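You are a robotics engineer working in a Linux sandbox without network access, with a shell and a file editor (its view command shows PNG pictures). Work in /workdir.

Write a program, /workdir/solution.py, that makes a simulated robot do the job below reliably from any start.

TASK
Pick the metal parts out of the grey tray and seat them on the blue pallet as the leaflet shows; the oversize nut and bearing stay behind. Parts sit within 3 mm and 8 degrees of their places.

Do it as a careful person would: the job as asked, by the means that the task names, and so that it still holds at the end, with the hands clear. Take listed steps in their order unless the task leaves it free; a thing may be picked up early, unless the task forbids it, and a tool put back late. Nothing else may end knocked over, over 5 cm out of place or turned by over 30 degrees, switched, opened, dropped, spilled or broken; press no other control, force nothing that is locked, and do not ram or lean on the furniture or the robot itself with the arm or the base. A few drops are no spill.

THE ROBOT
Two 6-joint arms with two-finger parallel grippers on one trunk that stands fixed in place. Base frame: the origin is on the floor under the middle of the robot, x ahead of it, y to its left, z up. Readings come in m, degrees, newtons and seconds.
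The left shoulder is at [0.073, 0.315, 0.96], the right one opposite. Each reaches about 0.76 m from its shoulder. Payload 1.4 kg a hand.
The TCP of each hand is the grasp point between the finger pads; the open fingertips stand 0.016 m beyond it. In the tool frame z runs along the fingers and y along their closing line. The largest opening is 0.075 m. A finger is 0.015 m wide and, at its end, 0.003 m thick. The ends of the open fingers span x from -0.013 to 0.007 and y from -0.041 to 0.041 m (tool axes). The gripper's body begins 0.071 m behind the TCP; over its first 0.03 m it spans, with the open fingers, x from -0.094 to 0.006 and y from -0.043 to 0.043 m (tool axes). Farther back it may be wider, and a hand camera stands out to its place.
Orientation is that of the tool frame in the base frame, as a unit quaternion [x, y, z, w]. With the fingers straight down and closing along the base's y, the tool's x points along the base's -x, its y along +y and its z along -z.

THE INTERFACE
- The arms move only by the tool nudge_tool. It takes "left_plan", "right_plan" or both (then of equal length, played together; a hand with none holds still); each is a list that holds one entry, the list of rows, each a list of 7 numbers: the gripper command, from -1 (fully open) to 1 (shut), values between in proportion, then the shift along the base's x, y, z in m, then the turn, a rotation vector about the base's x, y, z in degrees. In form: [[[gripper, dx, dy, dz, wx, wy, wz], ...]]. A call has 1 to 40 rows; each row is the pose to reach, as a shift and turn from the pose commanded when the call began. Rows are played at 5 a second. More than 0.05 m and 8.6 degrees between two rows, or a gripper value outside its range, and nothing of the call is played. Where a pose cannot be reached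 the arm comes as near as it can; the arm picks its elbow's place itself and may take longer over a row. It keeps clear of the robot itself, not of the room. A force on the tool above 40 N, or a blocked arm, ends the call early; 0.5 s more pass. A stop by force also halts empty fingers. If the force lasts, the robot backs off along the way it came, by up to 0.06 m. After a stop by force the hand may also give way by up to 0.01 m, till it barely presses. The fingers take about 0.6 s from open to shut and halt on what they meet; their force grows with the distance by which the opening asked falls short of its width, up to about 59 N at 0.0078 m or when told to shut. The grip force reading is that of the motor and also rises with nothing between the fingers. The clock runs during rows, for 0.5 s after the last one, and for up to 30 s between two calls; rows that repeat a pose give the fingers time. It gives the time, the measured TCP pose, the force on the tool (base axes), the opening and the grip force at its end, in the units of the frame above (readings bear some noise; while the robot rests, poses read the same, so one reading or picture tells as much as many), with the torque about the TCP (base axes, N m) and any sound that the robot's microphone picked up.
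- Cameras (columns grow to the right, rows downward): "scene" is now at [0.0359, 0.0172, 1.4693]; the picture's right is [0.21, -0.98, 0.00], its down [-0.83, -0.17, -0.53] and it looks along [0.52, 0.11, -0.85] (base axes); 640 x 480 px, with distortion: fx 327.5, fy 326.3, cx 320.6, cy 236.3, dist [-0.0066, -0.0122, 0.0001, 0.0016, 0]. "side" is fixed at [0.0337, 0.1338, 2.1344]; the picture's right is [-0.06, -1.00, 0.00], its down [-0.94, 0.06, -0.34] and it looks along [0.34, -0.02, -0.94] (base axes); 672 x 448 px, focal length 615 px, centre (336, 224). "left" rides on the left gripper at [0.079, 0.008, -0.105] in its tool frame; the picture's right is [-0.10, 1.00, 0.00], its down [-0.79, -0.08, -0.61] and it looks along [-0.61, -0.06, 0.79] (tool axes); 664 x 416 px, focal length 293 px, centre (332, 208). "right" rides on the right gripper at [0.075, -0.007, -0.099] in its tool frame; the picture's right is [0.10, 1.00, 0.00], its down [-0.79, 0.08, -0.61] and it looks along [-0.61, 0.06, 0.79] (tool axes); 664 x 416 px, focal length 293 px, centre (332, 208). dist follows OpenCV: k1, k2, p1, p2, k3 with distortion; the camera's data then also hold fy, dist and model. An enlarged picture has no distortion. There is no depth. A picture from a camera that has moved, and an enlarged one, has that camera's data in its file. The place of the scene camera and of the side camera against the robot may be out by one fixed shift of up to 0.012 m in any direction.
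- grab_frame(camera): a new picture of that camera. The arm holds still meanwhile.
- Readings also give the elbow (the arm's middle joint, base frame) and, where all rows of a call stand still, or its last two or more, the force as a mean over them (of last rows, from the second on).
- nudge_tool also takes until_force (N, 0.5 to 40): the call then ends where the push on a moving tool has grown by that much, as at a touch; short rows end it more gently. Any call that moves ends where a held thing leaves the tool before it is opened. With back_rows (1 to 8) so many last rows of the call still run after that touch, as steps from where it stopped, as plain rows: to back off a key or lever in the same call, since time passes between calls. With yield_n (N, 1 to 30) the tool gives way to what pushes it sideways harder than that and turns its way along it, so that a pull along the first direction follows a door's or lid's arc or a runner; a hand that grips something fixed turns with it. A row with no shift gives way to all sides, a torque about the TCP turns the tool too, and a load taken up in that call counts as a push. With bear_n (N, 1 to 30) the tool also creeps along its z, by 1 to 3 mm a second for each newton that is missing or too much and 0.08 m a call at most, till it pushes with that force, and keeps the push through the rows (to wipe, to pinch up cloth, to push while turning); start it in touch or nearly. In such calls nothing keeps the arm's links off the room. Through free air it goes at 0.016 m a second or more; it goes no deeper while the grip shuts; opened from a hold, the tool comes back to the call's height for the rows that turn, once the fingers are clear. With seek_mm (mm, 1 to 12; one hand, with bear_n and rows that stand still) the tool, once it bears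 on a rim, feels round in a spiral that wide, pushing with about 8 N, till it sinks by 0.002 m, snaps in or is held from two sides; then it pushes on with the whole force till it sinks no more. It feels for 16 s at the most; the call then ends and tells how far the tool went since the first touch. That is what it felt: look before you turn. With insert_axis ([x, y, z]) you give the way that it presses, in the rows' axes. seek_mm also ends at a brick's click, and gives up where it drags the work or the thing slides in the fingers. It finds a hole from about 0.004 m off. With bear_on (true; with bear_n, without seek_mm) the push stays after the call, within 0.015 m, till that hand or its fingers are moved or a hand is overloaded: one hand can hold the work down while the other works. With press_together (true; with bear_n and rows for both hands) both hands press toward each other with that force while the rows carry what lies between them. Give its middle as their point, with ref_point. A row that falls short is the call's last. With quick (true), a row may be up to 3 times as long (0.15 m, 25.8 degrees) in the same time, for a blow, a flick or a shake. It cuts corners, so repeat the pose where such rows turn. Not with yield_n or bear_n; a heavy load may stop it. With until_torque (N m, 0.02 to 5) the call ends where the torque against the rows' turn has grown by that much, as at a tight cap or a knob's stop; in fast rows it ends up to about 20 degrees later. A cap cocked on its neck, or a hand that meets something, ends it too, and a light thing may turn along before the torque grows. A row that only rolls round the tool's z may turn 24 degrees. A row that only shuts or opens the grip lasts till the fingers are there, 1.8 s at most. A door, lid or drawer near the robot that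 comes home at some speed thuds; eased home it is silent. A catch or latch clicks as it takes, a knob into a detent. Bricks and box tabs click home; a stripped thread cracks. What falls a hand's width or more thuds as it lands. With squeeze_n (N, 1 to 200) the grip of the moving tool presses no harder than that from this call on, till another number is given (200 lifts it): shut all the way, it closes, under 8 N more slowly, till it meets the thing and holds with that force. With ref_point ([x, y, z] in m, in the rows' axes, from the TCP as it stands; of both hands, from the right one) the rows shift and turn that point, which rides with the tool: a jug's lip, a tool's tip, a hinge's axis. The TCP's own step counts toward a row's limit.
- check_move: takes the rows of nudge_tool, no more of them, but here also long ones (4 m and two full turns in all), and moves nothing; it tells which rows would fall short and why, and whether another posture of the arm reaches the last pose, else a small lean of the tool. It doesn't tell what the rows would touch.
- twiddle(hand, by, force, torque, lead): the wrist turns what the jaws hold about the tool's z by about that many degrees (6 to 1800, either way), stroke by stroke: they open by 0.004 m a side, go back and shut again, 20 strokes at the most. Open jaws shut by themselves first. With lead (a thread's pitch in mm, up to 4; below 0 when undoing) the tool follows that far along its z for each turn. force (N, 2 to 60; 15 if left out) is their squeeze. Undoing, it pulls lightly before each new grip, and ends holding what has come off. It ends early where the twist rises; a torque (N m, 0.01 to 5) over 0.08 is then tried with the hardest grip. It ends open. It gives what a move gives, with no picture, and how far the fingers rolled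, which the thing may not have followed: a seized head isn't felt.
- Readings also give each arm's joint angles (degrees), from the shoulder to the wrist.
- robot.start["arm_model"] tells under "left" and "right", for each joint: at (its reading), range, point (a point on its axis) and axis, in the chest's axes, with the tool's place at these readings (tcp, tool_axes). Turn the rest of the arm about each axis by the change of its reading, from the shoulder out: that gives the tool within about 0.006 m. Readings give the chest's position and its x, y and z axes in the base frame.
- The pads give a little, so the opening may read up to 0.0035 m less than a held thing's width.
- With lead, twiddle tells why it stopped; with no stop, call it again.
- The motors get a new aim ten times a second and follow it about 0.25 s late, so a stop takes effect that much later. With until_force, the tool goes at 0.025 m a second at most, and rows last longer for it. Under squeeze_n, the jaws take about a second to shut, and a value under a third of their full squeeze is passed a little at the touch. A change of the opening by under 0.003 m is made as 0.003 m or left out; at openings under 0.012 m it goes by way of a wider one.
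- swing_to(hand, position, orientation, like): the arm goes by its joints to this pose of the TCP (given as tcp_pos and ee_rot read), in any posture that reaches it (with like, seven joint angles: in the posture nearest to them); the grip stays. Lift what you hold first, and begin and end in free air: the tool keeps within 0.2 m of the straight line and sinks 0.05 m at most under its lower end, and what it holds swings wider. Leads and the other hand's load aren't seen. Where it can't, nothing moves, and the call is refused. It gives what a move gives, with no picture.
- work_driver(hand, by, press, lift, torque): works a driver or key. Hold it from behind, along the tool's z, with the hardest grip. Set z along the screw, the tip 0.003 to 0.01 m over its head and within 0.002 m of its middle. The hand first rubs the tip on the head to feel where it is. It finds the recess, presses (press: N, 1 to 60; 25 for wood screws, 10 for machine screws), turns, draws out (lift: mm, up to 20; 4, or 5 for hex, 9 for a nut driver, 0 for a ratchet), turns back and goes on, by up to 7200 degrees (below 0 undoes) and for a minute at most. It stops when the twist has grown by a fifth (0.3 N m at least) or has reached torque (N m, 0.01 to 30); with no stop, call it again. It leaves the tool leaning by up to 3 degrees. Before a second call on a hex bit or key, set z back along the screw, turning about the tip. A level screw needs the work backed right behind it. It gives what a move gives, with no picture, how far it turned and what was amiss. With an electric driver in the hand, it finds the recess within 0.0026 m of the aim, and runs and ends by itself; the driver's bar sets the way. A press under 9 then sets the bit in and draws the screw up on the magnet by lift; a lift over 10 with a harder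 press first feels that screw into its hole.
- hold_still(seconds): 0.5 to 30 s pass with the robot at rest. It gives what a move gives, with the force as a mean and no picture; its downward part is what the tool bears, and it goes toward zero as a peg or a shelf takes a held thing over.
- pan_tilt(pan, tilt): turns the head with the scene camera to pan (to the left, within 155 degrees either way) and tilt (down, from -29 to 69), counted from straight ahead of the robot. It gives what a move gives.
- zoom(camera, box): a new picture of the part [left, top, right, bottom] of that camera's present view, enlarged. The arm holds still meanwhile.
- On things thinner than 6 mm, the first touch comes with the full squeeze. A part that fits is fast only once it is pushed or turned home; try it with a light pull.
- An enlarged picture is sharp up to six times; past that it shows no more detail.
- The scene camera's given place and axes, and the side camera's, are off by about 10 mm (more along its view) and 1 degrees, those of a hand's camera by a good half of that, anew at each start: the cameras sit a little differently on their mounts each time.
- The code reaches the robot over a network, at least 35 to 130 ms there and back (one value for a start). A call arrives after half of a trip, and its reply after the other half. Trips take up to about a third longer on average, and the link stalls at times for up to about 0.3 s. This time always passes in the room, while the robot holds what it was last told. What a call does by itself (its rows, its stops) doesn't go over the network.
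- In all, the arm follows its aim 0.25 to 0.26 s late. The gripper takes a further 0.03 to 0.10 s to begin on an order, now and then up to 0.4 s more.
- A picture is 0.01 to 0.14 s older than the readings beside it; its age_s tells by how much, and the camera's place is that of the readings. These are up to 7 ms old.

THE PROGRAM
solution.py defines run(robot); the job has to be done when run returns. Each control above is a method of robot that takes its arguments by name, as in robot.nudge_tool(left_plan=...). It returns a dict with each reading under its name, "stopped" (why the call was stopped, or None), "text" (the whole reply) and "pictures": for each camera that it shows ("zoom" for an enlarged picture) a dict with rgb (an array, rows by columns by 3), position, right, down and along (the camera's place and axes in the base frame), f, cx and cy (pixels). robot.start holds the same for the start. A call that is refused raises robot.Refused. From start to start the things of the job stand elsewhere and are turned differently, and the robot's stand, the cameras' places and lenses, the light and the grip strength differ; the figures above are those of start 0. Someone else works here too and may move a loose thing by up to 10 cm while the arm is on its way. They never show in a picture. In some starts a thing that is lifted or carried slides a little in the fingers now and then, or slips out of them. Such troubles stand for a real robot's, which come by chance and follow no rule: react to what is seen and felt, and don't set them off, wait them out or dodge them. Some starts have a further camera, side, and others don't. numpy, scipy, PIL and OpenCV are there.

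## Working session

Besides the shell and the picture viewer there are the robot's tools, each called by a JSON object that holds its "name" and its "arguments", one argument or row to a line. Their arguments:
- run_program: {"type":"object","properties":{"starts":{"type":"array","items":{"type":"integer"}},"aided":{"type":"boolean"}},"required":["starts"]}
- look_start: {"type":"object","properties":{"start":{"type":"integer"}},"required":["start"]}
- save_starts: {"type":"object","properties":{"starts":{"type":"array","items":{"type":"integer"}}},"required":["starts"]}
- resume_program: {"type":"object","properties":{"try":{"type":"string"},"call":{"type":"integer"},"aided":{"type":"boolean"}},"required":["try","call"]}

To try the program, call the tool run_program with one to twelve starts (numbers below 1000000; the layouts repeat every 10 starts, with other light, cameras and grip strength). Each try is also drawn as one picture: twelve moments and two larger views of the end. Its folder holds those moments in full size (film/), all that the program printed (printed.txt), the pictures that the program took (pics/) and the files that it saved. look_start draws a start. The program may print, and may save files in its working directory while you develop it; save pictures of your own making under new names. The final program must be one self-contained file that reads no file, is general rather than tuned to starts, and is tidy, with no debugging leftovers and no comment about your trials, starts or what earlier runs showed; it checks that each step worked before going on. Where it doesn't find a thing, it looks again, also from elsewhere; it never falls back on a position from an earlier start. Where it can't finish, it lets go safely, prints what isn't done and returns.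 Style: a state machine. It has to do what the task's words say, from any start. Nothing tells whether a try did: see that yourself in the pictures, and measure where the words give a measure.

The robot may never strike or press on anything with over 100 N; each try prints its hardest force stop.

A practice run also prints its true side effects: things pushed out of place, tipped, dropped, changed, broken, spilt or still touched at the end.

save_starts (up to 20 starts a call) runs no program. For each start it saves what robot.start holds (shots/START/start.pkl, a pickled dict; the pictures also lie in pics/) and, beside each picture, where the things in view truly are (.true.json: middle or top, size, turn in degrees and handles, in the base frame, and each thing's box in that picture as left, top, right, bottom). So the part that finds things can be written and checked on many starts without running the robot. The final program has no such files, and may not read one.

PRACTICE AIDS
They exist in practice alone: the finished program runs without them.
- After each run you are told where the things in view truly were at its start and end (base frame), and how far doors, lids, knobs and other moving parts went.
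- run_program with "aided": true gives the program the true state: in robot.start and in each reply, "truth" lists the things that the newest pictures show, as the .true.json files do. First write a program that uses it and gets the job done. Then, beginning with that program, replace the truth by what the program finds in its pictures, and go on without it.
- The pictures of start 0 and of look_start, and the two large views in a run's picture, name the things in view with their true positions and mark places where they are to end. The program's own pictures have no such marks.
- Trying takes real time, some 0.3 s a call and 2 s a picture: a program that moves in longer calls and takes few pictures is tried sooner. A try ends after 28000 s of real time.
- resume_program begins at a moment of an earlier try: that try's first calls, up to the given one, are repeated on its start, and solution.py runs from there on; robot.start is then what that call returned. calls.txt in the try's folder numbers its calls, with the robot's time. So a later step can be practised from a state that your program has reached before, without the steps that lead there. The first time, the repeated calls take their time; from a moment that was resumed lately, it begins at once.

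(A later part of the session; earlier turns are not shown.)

View /tmp/a.png

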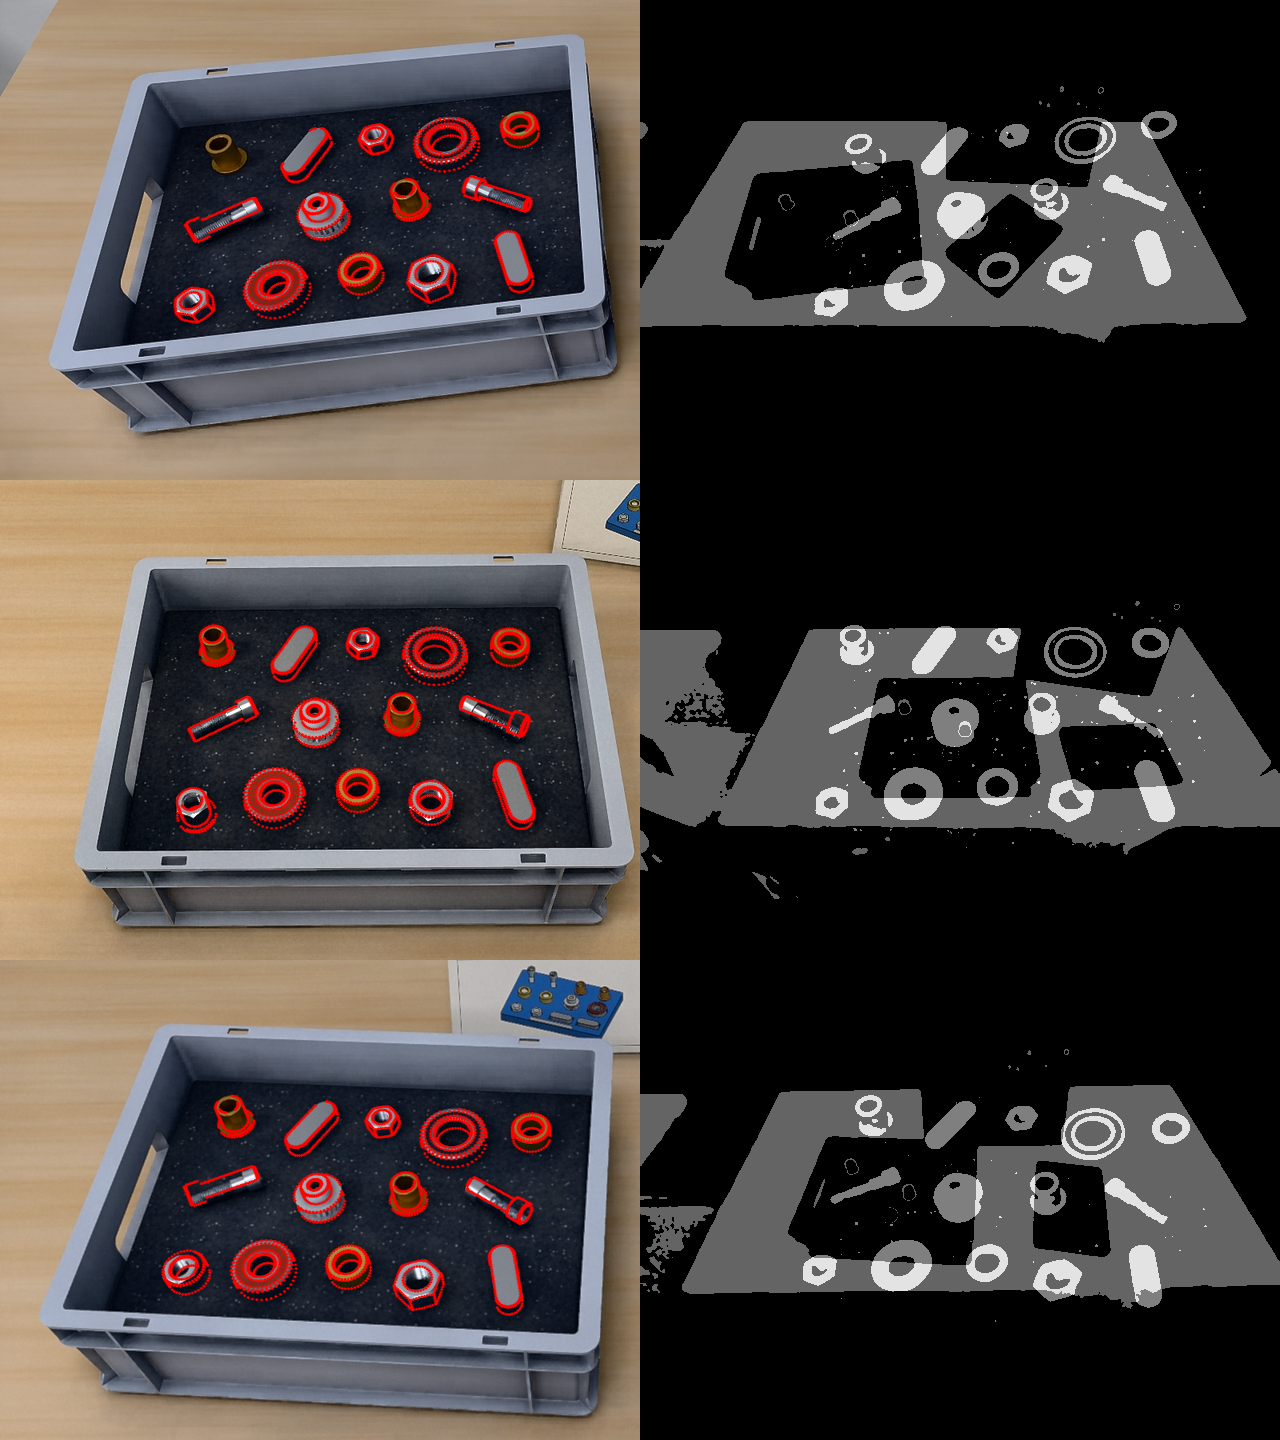

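```bash
cd /workdir/dev; ls -la; cat kin.py
```

```text
total 264
drwxr-xr-x 3 agent agent  4096 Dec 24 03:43 .
drwxr-xr-x 7 agent agent  4096 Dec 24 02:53 ..
-rw-r--r-- 1 agent agent  8778 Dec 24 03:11 arm.py
-rw-r--r-- 1 agent agent  1007 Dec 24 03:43 base.py
-rw-r--r-- 1 agent agent  1954 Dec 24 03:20 cal2.py
-rw-r--r-- 1 agent agent  1838 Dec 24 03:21 cal3.py
-rw-r--r-- 1 agent agent  2240 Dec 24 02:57 devlib.py
-rw-r--r-- 1 agent agent  1782 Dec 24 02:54 exp1.py
-rw-r--r-- 1 agent agent  1973 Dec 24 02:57 exp2.py
-rw-r--r-- 1 agent agent  2594 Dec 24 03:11 exp3.py
-rw-r--r-- 1 agent agent  2199 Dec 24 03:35 exp4.py
-rw-r--r-- 1 agent agent  7723 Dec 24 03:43 find.py
-rw-r--r-- 1 agent agent  5801 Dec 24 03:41 kin.py
-rw-r--r-- 1 agent agent  1097 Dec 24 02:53 kin0.py
-rw-r--r-- 1 agent agent  1600 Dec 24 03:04 kincal.py
-rw-r--r-- 1 agent agent   726 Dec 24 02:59 load.py
-rw-r--r-- 1 agent agent   731 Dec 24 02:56 mont.py
drwxr-xr-x 2 agent agent  4096 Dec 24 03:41 old
-rw-r--r-- 1 agent agent 88344 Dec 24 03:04 palcal.pkl
-rw-r--r-- 1 agent agent  5478 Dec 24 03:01 palcal.py
-rw-r--r-- 1 agent agent  5109 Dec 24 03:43 pallet.py
-rw-r--r-- 1 agent agent  4513 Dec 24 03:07 partcal.py
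-rw-r--r-- 1 agent agent   881 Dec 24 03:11 rec.py
-rw-r--r-- 1 agent agent  9097 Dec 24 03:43 shapes.py
-rw-r--r-- 1 agent agent   745 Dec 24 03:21 t1.py
-rw-r--r-- 1 agent agent  1068 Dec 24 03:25 t2.py
-rw-r--r-- 1 agent agent   689 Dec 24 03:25 t3.py
-rw-r--r-- 1 agent agent   663 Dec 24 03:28 t4.py
-rw-r--r-- 1 agent agent   275 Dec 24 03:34 t5.py
-rw-r--r-- 1 agent agent  1075 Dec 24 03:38 t6.py
-rw-r--r-- 1 agent agent  2621 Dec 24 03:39 t7.py
-rw-r--r-- 1 agent agent  1505 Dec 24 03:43 t8.py
-rw-r--r-- 1 agent agent   471 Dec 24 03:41 t_kin.py
-rw-r--r-- 1 agent agent 11704 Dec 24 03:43 vis.py
"""Seats the drive kit's parts from the grey tray on the blue pallet, in the leaflet's order.

A state machine (class Job) surveys the table with the head camera, plans one move, carries it out under the hand
cameras and surveys again. Lengths are in metres and angles in radians; poses are 4 x 4 matrices.
"""
import math

import cv2
import numpy as np
from scipy.optimize import least_squares
from scipy.spatial import cKDTree
from scipy.spatial.transform import Rotation

# ---------------------------------------------------------------- geometry

MM, DEG = 0.001, math.pi / 180
X, Y, Z = np.eye(3)


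def rot(vectors):
    """Rotation matrices of rotation vectors."""
    vectors = np.asarray(vectors, float)
    if vectors.ndim == 1:
        return cv2.Rodrigues(vectors)[0]
    return Rotation.from_rotvec(vectors.reshape(-1, 3)).as_matrix().reshape(vectors.shape + (3,))


def rotvec(matrix):
    return Rotation.from_matrix(matrix).as_rotvec()


def about(axis, angles):
    return rot(np.multiply.outer(angles, axis))


def pose(matrix=np.eye(3), shift=(0, 0, 0)):
    out = np.zeros(np.broadcast_shapes(np.shape(matrix)[:-2], np.shape(shift)[:-1]) + (4, 4))
    out[..., :3, :3], out[..., :3, 3], out[..., 3, 3] = matrix, shift, 1
    return out


def inv(frame):
    back = np.swapaxes(frame[..., :3, :3], -1, -2)
    return pose(back, -(back @ frame[..., :3, 3:])[..., 0])


def apply(frame, points):
    """Points of a frame (or of each of many frames) in the frame outside it."""
    shift = frame[:3, 3] if frame.ndim == 2 else frame[..., None, :3, 3]
    return np.asarray(points, float) @ np.swapaxes(frame[..., :3, :3], -1, -2) + shift


def raised(frame, height):
    return pose(shift=np.multiply.outer(height, Z)) @ frame


def turned(frame, matrix):
    """The frame turned about its own origin, by a rotation given in the outer axes."""
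    return pose(matrix @ frame[..., :3, :3], frame[..., :3, 3])


def moved(frame, step):
    return frame @ pose(rot(step[3:]), step[:3])


def step_between(frame, other):
    change = inv(frame) @ other
    return np.r_[change[:3, 3], rotvec(change[:3, :3])]


def unit(vector):
    vector = np.asarray(vector, float)
    return vector / (np.linalg.norm(vector, axis=-1, keepdims=True) + 1e-12)


def length(vector):
    return np.linalg.norm(vector, axis=-1)


def onto(vector, other):
    """The shortest rotation that takes one direction onto another."""
    axis = np.cross(vector, other)
    return rot(unit(axis) * math.atan2(length(axis), np.dot(vector, other)))


def levelled(frame, up=Z):
    """The frame tipped so that its direction up points straight up."""
    return turned(frame, onto(frame[:3, :3] @ up, Z))


def wrap(angle, period=2 * math.pi):
    return (angle + period / 2) % period - period / 2


def span(reach, step):
    """Values from -reach to reach, with zero among them."""
    return np.arange(-int(reach / step + 0.01), int(reach / step + 0.01) + 1) * step


def grid(*axes):
    return np.stack(np.meshgrid(*axes, indexing="ij"), -1).reshape(-1, len(axes))


def corners(half_sizes):
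    return grid(*[[-half, half] for half in half_sizes])


# ---------------------------------------------------------------- kinematics

SIDE = {"left": -1.0, "right": 1.0}
DOWN = np.diag([-1.0, 1.0, -1.0])
UPPER, FORE, FORE_SKEW = 0.264, math.hypot(0.245, 0.06), math.atan2(0.06, 0.245)
WRIST, HAND, CRANK = 0.074, 0.1663, 0.044
LOW = np.array([-148, -88, 2, -88, 2, -118]) * DEG
HIGH = np.array([173, 118, 175, 88, 178, 118]) * DEG


def shoulder(hand):
    return np.array([0.06, -0.3 * SIDE[hand], 0.96])


def chain(hand, q):
    """Joint axes, points on them and the tool's pose for six joint angles."""
    s = SIDE[hand]
    axes = np.array([s * Z, Y, Y, Y, -s * X, -s * Z])
    points = shoulder(hand) + [[0, 0, 0], [0.02, 0, 0], [0.02, 0, UPPER], [0.265, 0, 0.324], [0.265, 0, 0.25], [0.265, 0, 0.25]]
    tool = pose(DOWN, points[5] + [-CRANK, 0, -HAND])
    turns = np.asarray(q) - np.array([0, 0, 90, 90, 90, 0]) * DEG
    matrix, shift = np.eye(3), np.zeros(3)
    for i in range(6):
        after = matrix @ rot(axes[i] * turns[i])
        place = matrix @ points[i] + shift
        matrix, shift, axes[i] = after, place - after @ points[i], matrix @ axes[i]
        points[i] = place
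    return axes, points, pose(matrix, shift) @ tool


def forward(hand, q):
    return chain(hand, q)[2]


def jacobian(hand, q):
    axes, points, tool = chain(hand, q)
    return np.vstack([np.cross(axes, tool[:3, 3] - points).T, axes.T])


def inverse(hand, tools):
    """Joint angles (elbow up) for tool poses; not a number beyond the arm's length."""
    s, axes = SIDE[hand], tools[..., :3, :3]
    x, y, z = np.moveaxis(tools[..., :3, 3] + axes @ [-CRANK, 0, -HAND] - shoulder(hand), -1, 0)
    yaw = np.arctan2(y, x)
    cos, sin = np.cos(yaw)[..., None], np.sin(yaw)[..., None]
    outward, across = cos * axes[..., 0, :] + sin * axes[..., 1, :], cos * axes[..., 1, :] - sin * axes[..., 0, :]
    roll = -np.arcsin(np.clip(across[..., 2], -1, 1))
    pitch = np.arctan2(-outward[..., 2], -axes[..., 2, 2])
    spin = np.arctan2(across[..., 0], across[..., 1])
    reach, height = np.hypot(x, y) - 0.02 + WRIST * np.sin(pitch), z + WRIST * np.cos(pitch)
    bend = (reach ** 2 + height ** 2 - UPPER ** 2 - FORE ** 2) / (2 * UPPER * FORE)
    bend = np.arccos(np.where(np.abs(bend) <= 1, bend, np.nan))
    lean = np.arctan2(reach, height) - np.arctan2(FORE * np.sin(bend), UPPER + FORE * np.cos(bend))
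    elbow = bend + FORE_SKEW
    return np.stack([s * yaw, lean, elbow, pitch - lean - elbow + math.pi, math.pi / 2 + s * roll, s * spin], -1)


def tool_turn(yaw, pitch):
    """Fingers down, leaning by pitch toward the direction yaw, closing line level."""
    return about(Z, yaw) @ about(-Y, pitch) @ DOWN
```

```bash
cd /workdir/dev; cat vis.py shapes.py
```

```text
# ---------------------------------------------------------------- pictures

GAMMA = 2.2
ANY, BRIGHT_IN, DARK_IN, BLUE_IN, BLUE_OUT = range(5)


class View:
    """One picture with its lens and the camera's place as the robot gives it."""

    def __init__(self, picture):
        self.rgb = np.ascontiguousarray(picture["rgb"][:, :, :3]).astype(np.float32) / 255
        self.focal = np.array([picture["f"], picture.get("fy", picture["f"])], float)
        self.centre = np.array([picture["cx"], picture["cy"]], float)
        self.size = np.array(self.rgb.shape[1::-1])
        axes = np.array([picture["right"], picture["down"], picture["along"]], float).T
        self.frame = pose(Rotation.from_matrix(axes).as_matrix(), picture["position"])
        if picture.get("dist") is not None:
            lens = np.array([[self.focal[0], 0, self.centre[0]], [0, self.focal[1], self.centre[1]], [0, 0, 1]])
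            self.rgb = cv2.undistort(self.rgb, lens, np.array(picture["dist"], float))
        self.blurred = {}

    def smooth(self, sigma):
        if sigma not in self.blurred:
            self.blurred[sigma] = cv2.GaussianBlur(self.rgb ** GAMMA, (0, 0), sigma)
        return self.blurred[sigma]

    def project(self, points):
        return points[..., :2] / np.maximum(points[..., 2:], 1e-3) * self.focal + self.centre

    def rays(self, pixels):
        flat = (np.asarray(pixels, float) - self.centre) / self.focal
        return np.concatenate([flat, np.ones_like(flat[..., :1])], -1)

    def holds(self, pixels, margin=0.0):
        return ((pixels >= margin) & (pixels <= self.size - 1 - margin)).all(-1)

    def sample(self, pixels, sigma=0.7):
        pixels = np.asarray(pixels, np.float32)
        return cv2.remap(self.smooth(sigma), pixels[..., 0], pixels[..., 1], cv2.INTER_LINEAR,
                         borderMode=cv2.BORDER_REPLICATE)


class Edges:
    """Sample points on a model's edges, each with the edge's run, its outer side and its look."""

    def __init__(self):
        self.groups = []

    def add(self, points, along, out, look, seen=True, weight=1.0):
        n = len(points)
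        self.groups.append([np.broadcast_to(v, shape) for v, shape in (
            (points, (n, 3)), (along, (n, 3)), (out, (n, 3)), (look, n), (seen, n), (weight, n))])

    def done(self):
        self.points, self.along, self.out, self.look, self.seen, self.weight = (
            np.concatenate(column) for column in zip(*self.groups))
        return self


def circle(radius, count):
    turn = (np.arange(count) + 0.5) * 2 * math.pi / count
    out = np.stack([np.cos(turn), np.sin(turn), 0 * turn], 1)
    return radius * out, out


def polygon(vertices, spacing, margin):
    """Points along a counter-clockwise polygon, clear of its corners, and their outward normals."""
    points, outs = [], []
    vertices = np.c_[vertices, np.zeros(len(vertices))]
    for a, b, count in zip(vertices, np.roll(vertices, -1, 0), spacing):
        run = unit(b - a)
        points.append(np.linspace(a + margin * run, b - margin * run, count))
        outs.append(np.tile(np.cross(run, Z), (count, 1)))
    return np.vstack(points), np.vstack(outs)


def rectangle(long, wide, counts, margin):
    return polygon(np.array([[1, -1], [1, 1], [-1, 1], [-1, -1]]) * [long / 2, wide / 2],
                   [counts[1], counts[0]] * 2, margin)


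def hexagon(flats, count, margin):
    turn = np.arange(6) * math.pi / 3
    return polygon(np.c_[np.cos(turn), np.sin(turn)] * flats / math.sqrt(3), [count] * 6, margin)


def stadium(long, wide, count):
    arc, out = circle(wide / 2, 2 * count)
    arc = arc + np.sign(out[:, :1]) * X * (long - wide) / 2
    run = np.linspace(-1, 1, count)[:, None] * X * (long - wide) / 2
    return (np.vstack([arc, run + Y * wide / 2, run - Y * wide / 2]),
            np.vstack([out, np.tile(Y, (count, 1)), np.tile(-Y, (count, 1))]))


def flanks(eye, radius, low, high, count):
    """The two outlines of an upright cylinder, seen from eye."""
    spread = math.acos(min(1.0, radius / max(math.hypot(eye[0], eye[1]), 1e-6)))
    turn = math.atan2(eye[1], eye[0]) + np.repeat([spread, -spread], count)
    out = np.stack([np.cos(turn), np.sin(turn), 0 * turn], 1)
    return radius * out + np.tile(np.linspace(low, high, count), 2)[:, None] * Z, out


def facing(points, normals, eye):
    return (unit(eye - points) * unit(normals)).sum(-1)


def behind_cylinder(points, eye, base, radius, height):
    """Which points an upright cylinder hides from eye."""
    start, run = points - base, eye - points
    rise = np.where(np.abs(run[:, 2]) < 1e-9, 1e-9, run[:, 2])
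    ends = np.clip(np.sort(np.stack([-start[:, 2] / rise, (height - start[:, 2]) / rise]), 0), 0, 1)
    step = np.clip(-(start[:, :2] * run[:, :2]).sum(1) / ((run[:, :2] ** 2).sum(1) + 1e-12), *ends)
    return (ends[1] > ends[0]) & (np.linalg.norm(start[:, :2] + step[:, None] * run[:, :2], axis=1) < radius)


def response(change, look):
    """How strongly a colour change, from the inner to the outer side, has the expected look."""
    light = change.mean(-1)
    blue = change[..., 2] - change[..., 0]
    look = look.reshape(look.shape + (1,) * (light.ndim - 1))
    return np.select([look == ANY, look == BRIGHT_IN, look == DARK_IN, look == BLUE_IN],
                     [np.sqrt((change ** 2).mean(-1)), -light, light, -0.7 * blue], 0.7 * blue)


def projected(view, frame, edges):
    """Pixels of the edge points, their outward normals in the picture, and pixels per metre."""
    points = apply(frame, edges.points)
    pixels = view.project(points)
    run = unit(view.project(points + 1e-4 * edges.along @ frame[:3, :3].T) - pixels)
    normals = run[:, ::-1] * [1, -1]
    outward = view.project(points + 1e-4 * edges.out @ frame[:3, :3].T) - pixels
    normals *= np.where((normals * outward).sum(1) < 0, -1, 1)[:, None]
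    return pixels, normals, view.focal[0] / np.maximum(points[:, 2], 1e-3), points[:, 2] > 0.03


def find_edges(view, frame, edges, reach, clear):
    """Searches across each model edge, by reach (m), for the picture's edge."""
    pixels, normals, scale, ahead = projected(view, frame, edges)
    index = np.flatnonzero(edges.seen & clear & ahead & view.holds(pixels, 4))
    if not len(index):
        return index, np.zeros((0, 2)), np.zeros((0, 2)), np.zeros(0)
    pixels, normals = pixels[index], normals[index]
    extent = np.clip(reach * scale[index], 1.8, 40)
    half = int(np.ceil(extent.max())) + 2
    steps = np.arange(-half, half + 1.0)
    line = pixels[:, None] + steps[:, None] * normals[:, None]
    side = (normals[:, ::-1] * [1.2, -1.2])[:, None]
    profile = sum(view.sample(line + k * side) for k in (-1, 0, 1)) / 3
    power = response(profile[:, 2:] - profile[:, :-2], edges.look[index])
    steps = steps[2:-2]
    middle = power[:, 1:-1]
    peak = (middle >= power[:, :-2]) & (middle >= power[:, 2:]) & (middle > 0)
    peak &= (np.abs(steps) <= extent[:, None]) & view.holds(line[:, 2:-2], 1)
    level = cv2.blur(profile.max(-1), (5, 1))[:, 2:-2]
    contrast = np.maximum(middle, 0) / (GAMMA * (level + 0.004) ** (1 - 1 / GAMMA))
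    merit = peak * np.sqrt(contrast) * np.exp(-0.7 * (steps / extent[:, None]) ** 2)
    best, rows = merit.argmax(1), np.arange(len(index))
    before, top, after = (power[rows, best + k] for k in range(3))
    offset = steps[best] + np.clip(0.5 * (after - before) / np.maximum(2 * top - before - after, 1e-6), -0.5, 0.5)
    strength = np.clip((contrast[rows, best] - 0.015) / 0.06, 0, 1) * (merit[rows, best] > 0)
    return index, pixels + offset[:, None] * normals, normals, strength


class Fit:
    """A fitted pose (thing in camera), the share of its edges that were found, and its spread."""

    def __init__(self, frame, share=0.0, count=0, covariance=None):
        self.frame, self.share, self.count = frame, share, count
        self.covariance = np.eye(6) if covariance is None else covariance


def fit_edges(model, views, frame, spread, reaches, hidden=None, prior=None):
    """Moves a model's pose until its edges lie on those of the pictures of one camera place.

    spread: how far the pose may lie from the prior, as deviations (or a covariance) along and about the model's axes.
    hidden: tells for points in the camera's frame whether something stands before them.
    """
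    prior = frame if prior is None else prior
    stiffness = np.linalg.inv(spread if np.ndim(spread) == 2 else np.diag(np.square(spread)))
    result = Fit(frame)
    for reach in reaches:
        edges = model.edges(inv(frame)[:3, 3])
        clear = np.ones(len(edges.points), bool) if hidden is None else ~hidden(apply(frame, edges.points))
        found = []
        for view in sorted(views, key=lambda v: -v.focal[0]):
            index, pixels, normals, strength = find_edges(view, frame, edges, reach, clear)
            clear[index] = False
            found.append((index, view.rays(pixels)[:, :2], normals, strength, np.full(len(index), view.focal[0])))
        index, targets, normals, strength, focal = (np.concatenate(column) for column in zip(*found))
        if (strength > 0).sum() < 6:
            return Fit(frame)
        points, weight = edges.points[index], edges.weight[index]
        for _ in range(4):
            inside = apply(frame, points)
            depth = inside[:, 2]
            flat = inside[:, :2] / depth[:, None]
            miss = ((flat - targets) * normals).sum(1) * depth
            pull = np.c_[normals, -(normals * flat).sum(1)] @ frame[:3, :3]
            rows = np.c_[pull, np.cross(points, pull)]
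            noise = np.hypot(0.5 * depth / focal, 0.00012)
            width = np.maximum(noise * 1.5, reach * 0.3)
            trust = strength * weight / (1 + (miss / width) ** 2) ** 2 / np.maximum(noise, reach * 0.2) ** 2 / 3
            information = rows.T @ (rows * trust[:, None]) + stiffness
            slope = rows.T @ (trust * miss) + stiffness @ step_between(prior, frame)
            frame = moved(frame, -np.linalg.solve(information, slope))
        good = strength * (np.abs(miss) < 2.5 * noise)
        result = Fit(frame, (good * weight).sum() / weight.sum(), good.sum(), np.linalg.inv(information))
    return result


def rank(model, view, frame, frames, blur, hidden=None):
    """Scores many poses near frame by the contrast across the model's edges, blurred by blur (m)."""
    edges = model.edges(inv(frame)[:3, 3])
    _, normals, scale, ahead = projected(view, frame, edges)
    keep = edges.seen & ahead
    if hidden is not None:
        keep &= ~hidden(apply(frame, edges.points))
    index = np.flatnonzero(keep)
    index = index[::max(1, len(index) // 150)]
    if not len(index):
        return np.zeros(len(frames))
    sigma = max(0.7, round(2 * blur * np.median(scale[index])) / 2)
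    pixels = view.project(apply(frames, edges.points[index]))
    pixels = np.clip(pixels, -100, 2000)
    inner, outer = (view.sample(pixels + k * sigma * normals[index], sigma) ** (1 / GAMMA) for k in (-1, 1))
    contrast = response((outer - inner).transpose(1, 0, 2), edges.look[index]).T
    return (np.tanh(np.maximum(contrast, 0) / 0.15) * view.holds(pixels) * edges.weight[index]).mean(1)


def distinct(frames, scores, count, apart, radius):
    """The best poses that differ by more than apart, judged at the origin and at radius from it."""
    marks = np.stack([frames[:, :3, 3] + frames[:, :3, :3] @ (radius * axis) for axis in (0 * X, X, Z)], 1)
    scores, chosen = scores.copy(), []
    while len(chosen) < count and scores.max() > 0:
        best = scores.argmax()
        chosen.append(frames[best])
        scores[np.linalg.norm(marks - marks[best], axis=2).max(1) < apart] = 0
    return chosen

# ---------------------------------------------------------------- the parts' shapes

MARCH = np.cumsum(np.linspace(0.3, 3.2, 34)) * MM


class Solid:
    """A part in its own frame: z is up when it is seated, the origin is the middle of its foot."""

    def unhidden(self, edges, eye):
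        index = np.flatnonzero(edges.seen)
        points = edges.points[index]
        ray = points[:, None] + unit(eye - points)[:, None] * MARCH[:, None]
        edges.seen = edges.seen.copy()
        edges.seen[index] = ~self.contains(ray).any(1)
        return edges


class Turned(Solid):
    """A solid of revolution; profile is its section (radius, height in mm), counter-clockwise."""

    def __init__(self, profile, marks=(), plain=(), count=40):
        self.profile = np.array(profile, float) * MM
        self.marks, self.plain, self.count = marks, plain, count
        self.radius, self.height = self.profile.max(0)
        self.hull = np.vstack([circle(radius, 16)[0] + height * Z for radius, height in self.profile])
        section = np.zeros((int(self.height * 1e4) + 3, int(self.radius * 1e4) + 3), np.uint8)
        cv2.fillPoly(section, [np.round(self.profile * 1e4).astype(np.int32) + [0, 1]], 1)
        self.section = cv2.erode(section, np.ones((3, 3), np.uint8)).astype(bool)

    def contains(self, points):
        rows = np.clip(points[..., 2] * 1e4 + 1.5, 0, self.section.shape[0] - 1).astype(int)
        columns = np.minimum(np.hypot(points[..., 0], points[..., 1]) * 1e4 + 0.5, self.section.shape[1] - 1)
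        return self.section[rows, columns.astype(int)]

    def edges(self, eye):
        edges = Edges()
        runs = np.roll(self.profile, -1, 0) - self.profile
        _, out = circle(1, self.count)
        along = np.cross(Z, out)
        for i, (radius, height) in enumerate(self.profile):
            if radius > 0 and i not in self.plain:
                points = radius * out + height * Z
                faces = [facing(points, run[1] * out - run[0] * Z, eye) for run in (runs[i - 1], runs[i])]
                widths = [face * np.linalg.norm(run) for face, run in zip(faces, (runs[i - 1], runs[i]))]
                outline = faces[0] * faces[1] < 0
                edges.add(points, along, out, ANY, (outline & (np.maximum(*faces) > 0.08))
                          | (np.minimum(*widths) > 0.35 * MM), np.where(outline, 1.0, 0.6))
            if abs(runs[i][0]) < 1e-7 and runs[i][1] > 4 * MM:
                points, side = flanks(eye, radius, height + MM, height + runs[i][1] - MM, int(runs[i][1] / MM / 1.5))
                edges.add(points, Z, side, ANY, math.hypot(eye[0], eye[1]) > 2 * radius)
        for radius, height, look in self.marks:
            edges.add((radius * out + height * Z) * MM, along, out, look, True, 1.5)
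        return self.unhidden(edges.done(), eye)


class Key(Solid):
    def __init__(self, *sizes):
        self.length, self.width, self.height, self.chamfer = np.array(sizes) * MM
        self.radius = self.length / 2
        self.hull = np.vstack([stadium(self.length, self.width, 6)[0] + z * Z for z in (0, self.height)])

    def contains(self, points):
        beyond = np.maximum(np.abs(points[..., 0]) - (self.length - self.width) / 2, 0)
        depth = self.width / 2 - np.hypot(beyond, points[..., 1])
        level = self.height / 2 - np.abs(points[..., 2] - self.height / 2)
        return (np.minimum(depth, level) > 1e-4) & (depth + level > self.chamfer + 1e-4)

    def edges(self, eye):
        edges = Edges()
        rim, out = stadium(self.length, self.width, 18)
        along, c = np.cross(Z, out), self.chamfer
        for up, level in ((Z, self.height * Z), (-Z, 0 * Z)):
            flat, bevel, wall = (facing(rim + level, n, eye) for n in (up, up + out, out))
            edges.add(rim + level - c * out, along, out, ANY, (flat > 0.08) & ((bevel < 0) | (bevel > 0.4)),
                      np.where(bevel < 0, 1.0, 0.6))
            edges.add(rim + level - c * up, along, out, ANY, ((bevel > 0.08) & (wall < 0))
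                      | ((wall > 0.08) & ((bevel < 0) | (bevel > 0.4))))
        for end in (-1, 1):
            middle = end * X * (self.length - self.width) / 2
            points, side = flanks(eye - middle, self.width / 2, 2 * MM, self.height - 2 * MM, 6)
            edges.add(points + middle, Z, side, ANY, side[:, 0] * end > 0)
        return self.unhidden(edges.done(), eye)


class Nut(Solid):
    def __init__(self, flats, height, face, slope, mouth, bore):
        self.flats, self.height, self.face, self.mouth, self.bore = np.array([flats, height, face, mouth, bore]) * MM
        self.slope = slope
        self.radius = self.flats / math.sqrt(3)
        self.normals = circle(1, 6)[1]
        self.hull = np.vstack([hexagon(self.flats, 2, 0)[0] + z * Z for z in (0, self.height)])

    def contains(self, points):
        radius = np.hypot(points[..., 0], points[..., 1])
        level = self.height / 2 - np.abs(points[..., 2] - self.height / 2) - 1e-4
        cut = np.maximum(np.maximum((radius - self.face) * self.slope, self.mouth - radius), 0)
        return ((points @ self.normals.T).max(-1) < self.flats / 2 - 1e-4) & (radius > self.bore) & (level > cut)

    def edges(self, eye):
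        edges = Edges()
        rim, out = hexagon(self.flats, 9, 0.8 * MM)
        drop = np.maximum(np.linalg.norm(rim, axis=1, keepdims=True) - self.face, 0) * self.slope
        mouth, radial = circle(self.mouth, 32)
        for up, level in ((Z, self.height * Z), (-Z, 0 * Z)):
            edges.add(rim + level - drop * up, np.cross(Z, out), out, ANY)
            edges.add(mouth + level, np.cross(Z, radial), radial, ANY, (eye - level) @ up > 0, 0.6)
        for turn in np.arange(6) * math.pi / 3:
            side = rot(turn * Z) @ X
            points = side * self.radius + np.linspace(2.5 * MM, self.height - 2.5 * MM, 6)[:, None] * Z
            walls = [facing(points, rot(k * math.pi / 6 * Z) @ side, eye) for k in (-1, 1)]
            edges.add(points, Z, side, ANY, np.maximum(*walls) > 0.1, np.where(walls[0] * walls[1] < 0, 1.0, 0.4))
        return self.unhidden(edges.done(), eye)



def ring(bore, radius, height, inner, outer):
    """The section of a ring with these chamfers."""
    return [(bore + inner, 0), (radius - outer, 0), (radius, outer), (radius, height - outer), (radius - outer, height),
            (bore + inner, height), (bore, height - inner), (bore, inner)]


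def leaning(degrees):
    """What points up in a part that lies on its side, its top end raised by this angle."""
    return about(-Y, degrees * DEG) @ X


class Kind:
    """A sort of part: its shape, the ways it can rest, and how the fingers take it when it stands upright.

    sides: how many turns about its axis look alike (0 for a round part).
    hold: the width between the pads and the fingertips' height over its foot, in mm.
    """

    def __init__(self, name, shape, rests, sides=0, hold=(0, 0), two_faced=True):
        self.name, self.shape, self.rests, self.sides, self.two_faced = name, shape, rests, sides, two_faced
        self.width, self.tip_height = np.array(hold) * MM
        self.middle = shape.height / 2 * Z

    def resting(self, up, yaws, places):
        """Its poses when it rests this way round, its middle over these points of the ground."""
        frames = pose(about(Z, yaws) @ onto(up, Z) if up[2] > -0.99 else about(Z, yaws) @ DOWN)
        centre = (self.middle - self.shape.hull) @ up
        return pose(shift=places + centre.max() * Z) @ frames @ pose(shift=-self.middle)


KINDS = {kind.name: kind for kind in (
    Kind("screw", Turned([(0, 0), (5, 0), (6, 1), (6, 45), (9, 45), (9, 56), (8, 57), (5.4, 57), (5.4, 51), (0, 51)],
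                         plain=(3, 7, 8)), [leaning(3.8)], hold=(18, 44), two_faced=False),
    Kind("bush", Turned([(8.3, 0), (14.7, 0), (15, 0.3), (15, 2.8), (14.7, 3.1), (11, 3.1), (11, 24.8), (10.8, 25),
                         (8.2, 25), (8, 24.8), (8, 0.3)]), [Z], hold=(22, 9), two_faced=False),
    Kind("collar", Turned(ring(10, 16, 14, 0.8, 0.75)), [Z], hold=(32, 3)),
    Kind("pulley", Turned([(5, 0), (19, 0), (19, 1), (17, 1), (17, 14), (19, 14), (19, 15), (11.2, 15), (11.2, 25.5),
                           (10.7, 26), (5.65, 26), (5, 25.35)], plain=(3, 4)), [Z], hold=(22, 17), two_faced=False),
    Kind("bearing", Turned(ring(10, 23.5, 14, 0.85, 1), marks=[(13.95, 14, BLUE_IN), (19.95, 14, BLUE_OUT)]), [Z],
         hold=(47, 5)),
    Kind("nut", Nut(24, 13, 10.7, 0.5, 7.9, 7), [Z], 6, hold=(24, 5)),
    Kind("key", Key(56, 20, 12, 0.6), [Z], 2, hold=(20, 4.5)),
    Kind("oversize nut", Nut(32, 18, 14.8, 0.53, 10.9, 9.6), [Z], 6),
    Kind("oversize bearing", Turned(ring(15, 27.5, 13, 1, 1), marks=[(19, 13, BRIGHT_IN), (24, 13, DARK_IN)]), [Z]))}


class Part:
    """A loose part: its pose, the direction in it that points up, and the height of what it rests on."""

    def __init__(self, kind, frame, up, ground):
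        self.kind, self.frame, self.up, self.ground = kind, frame, up, ground

    def middle(self):
        return apply(self.frame, self.kind.middle)
```

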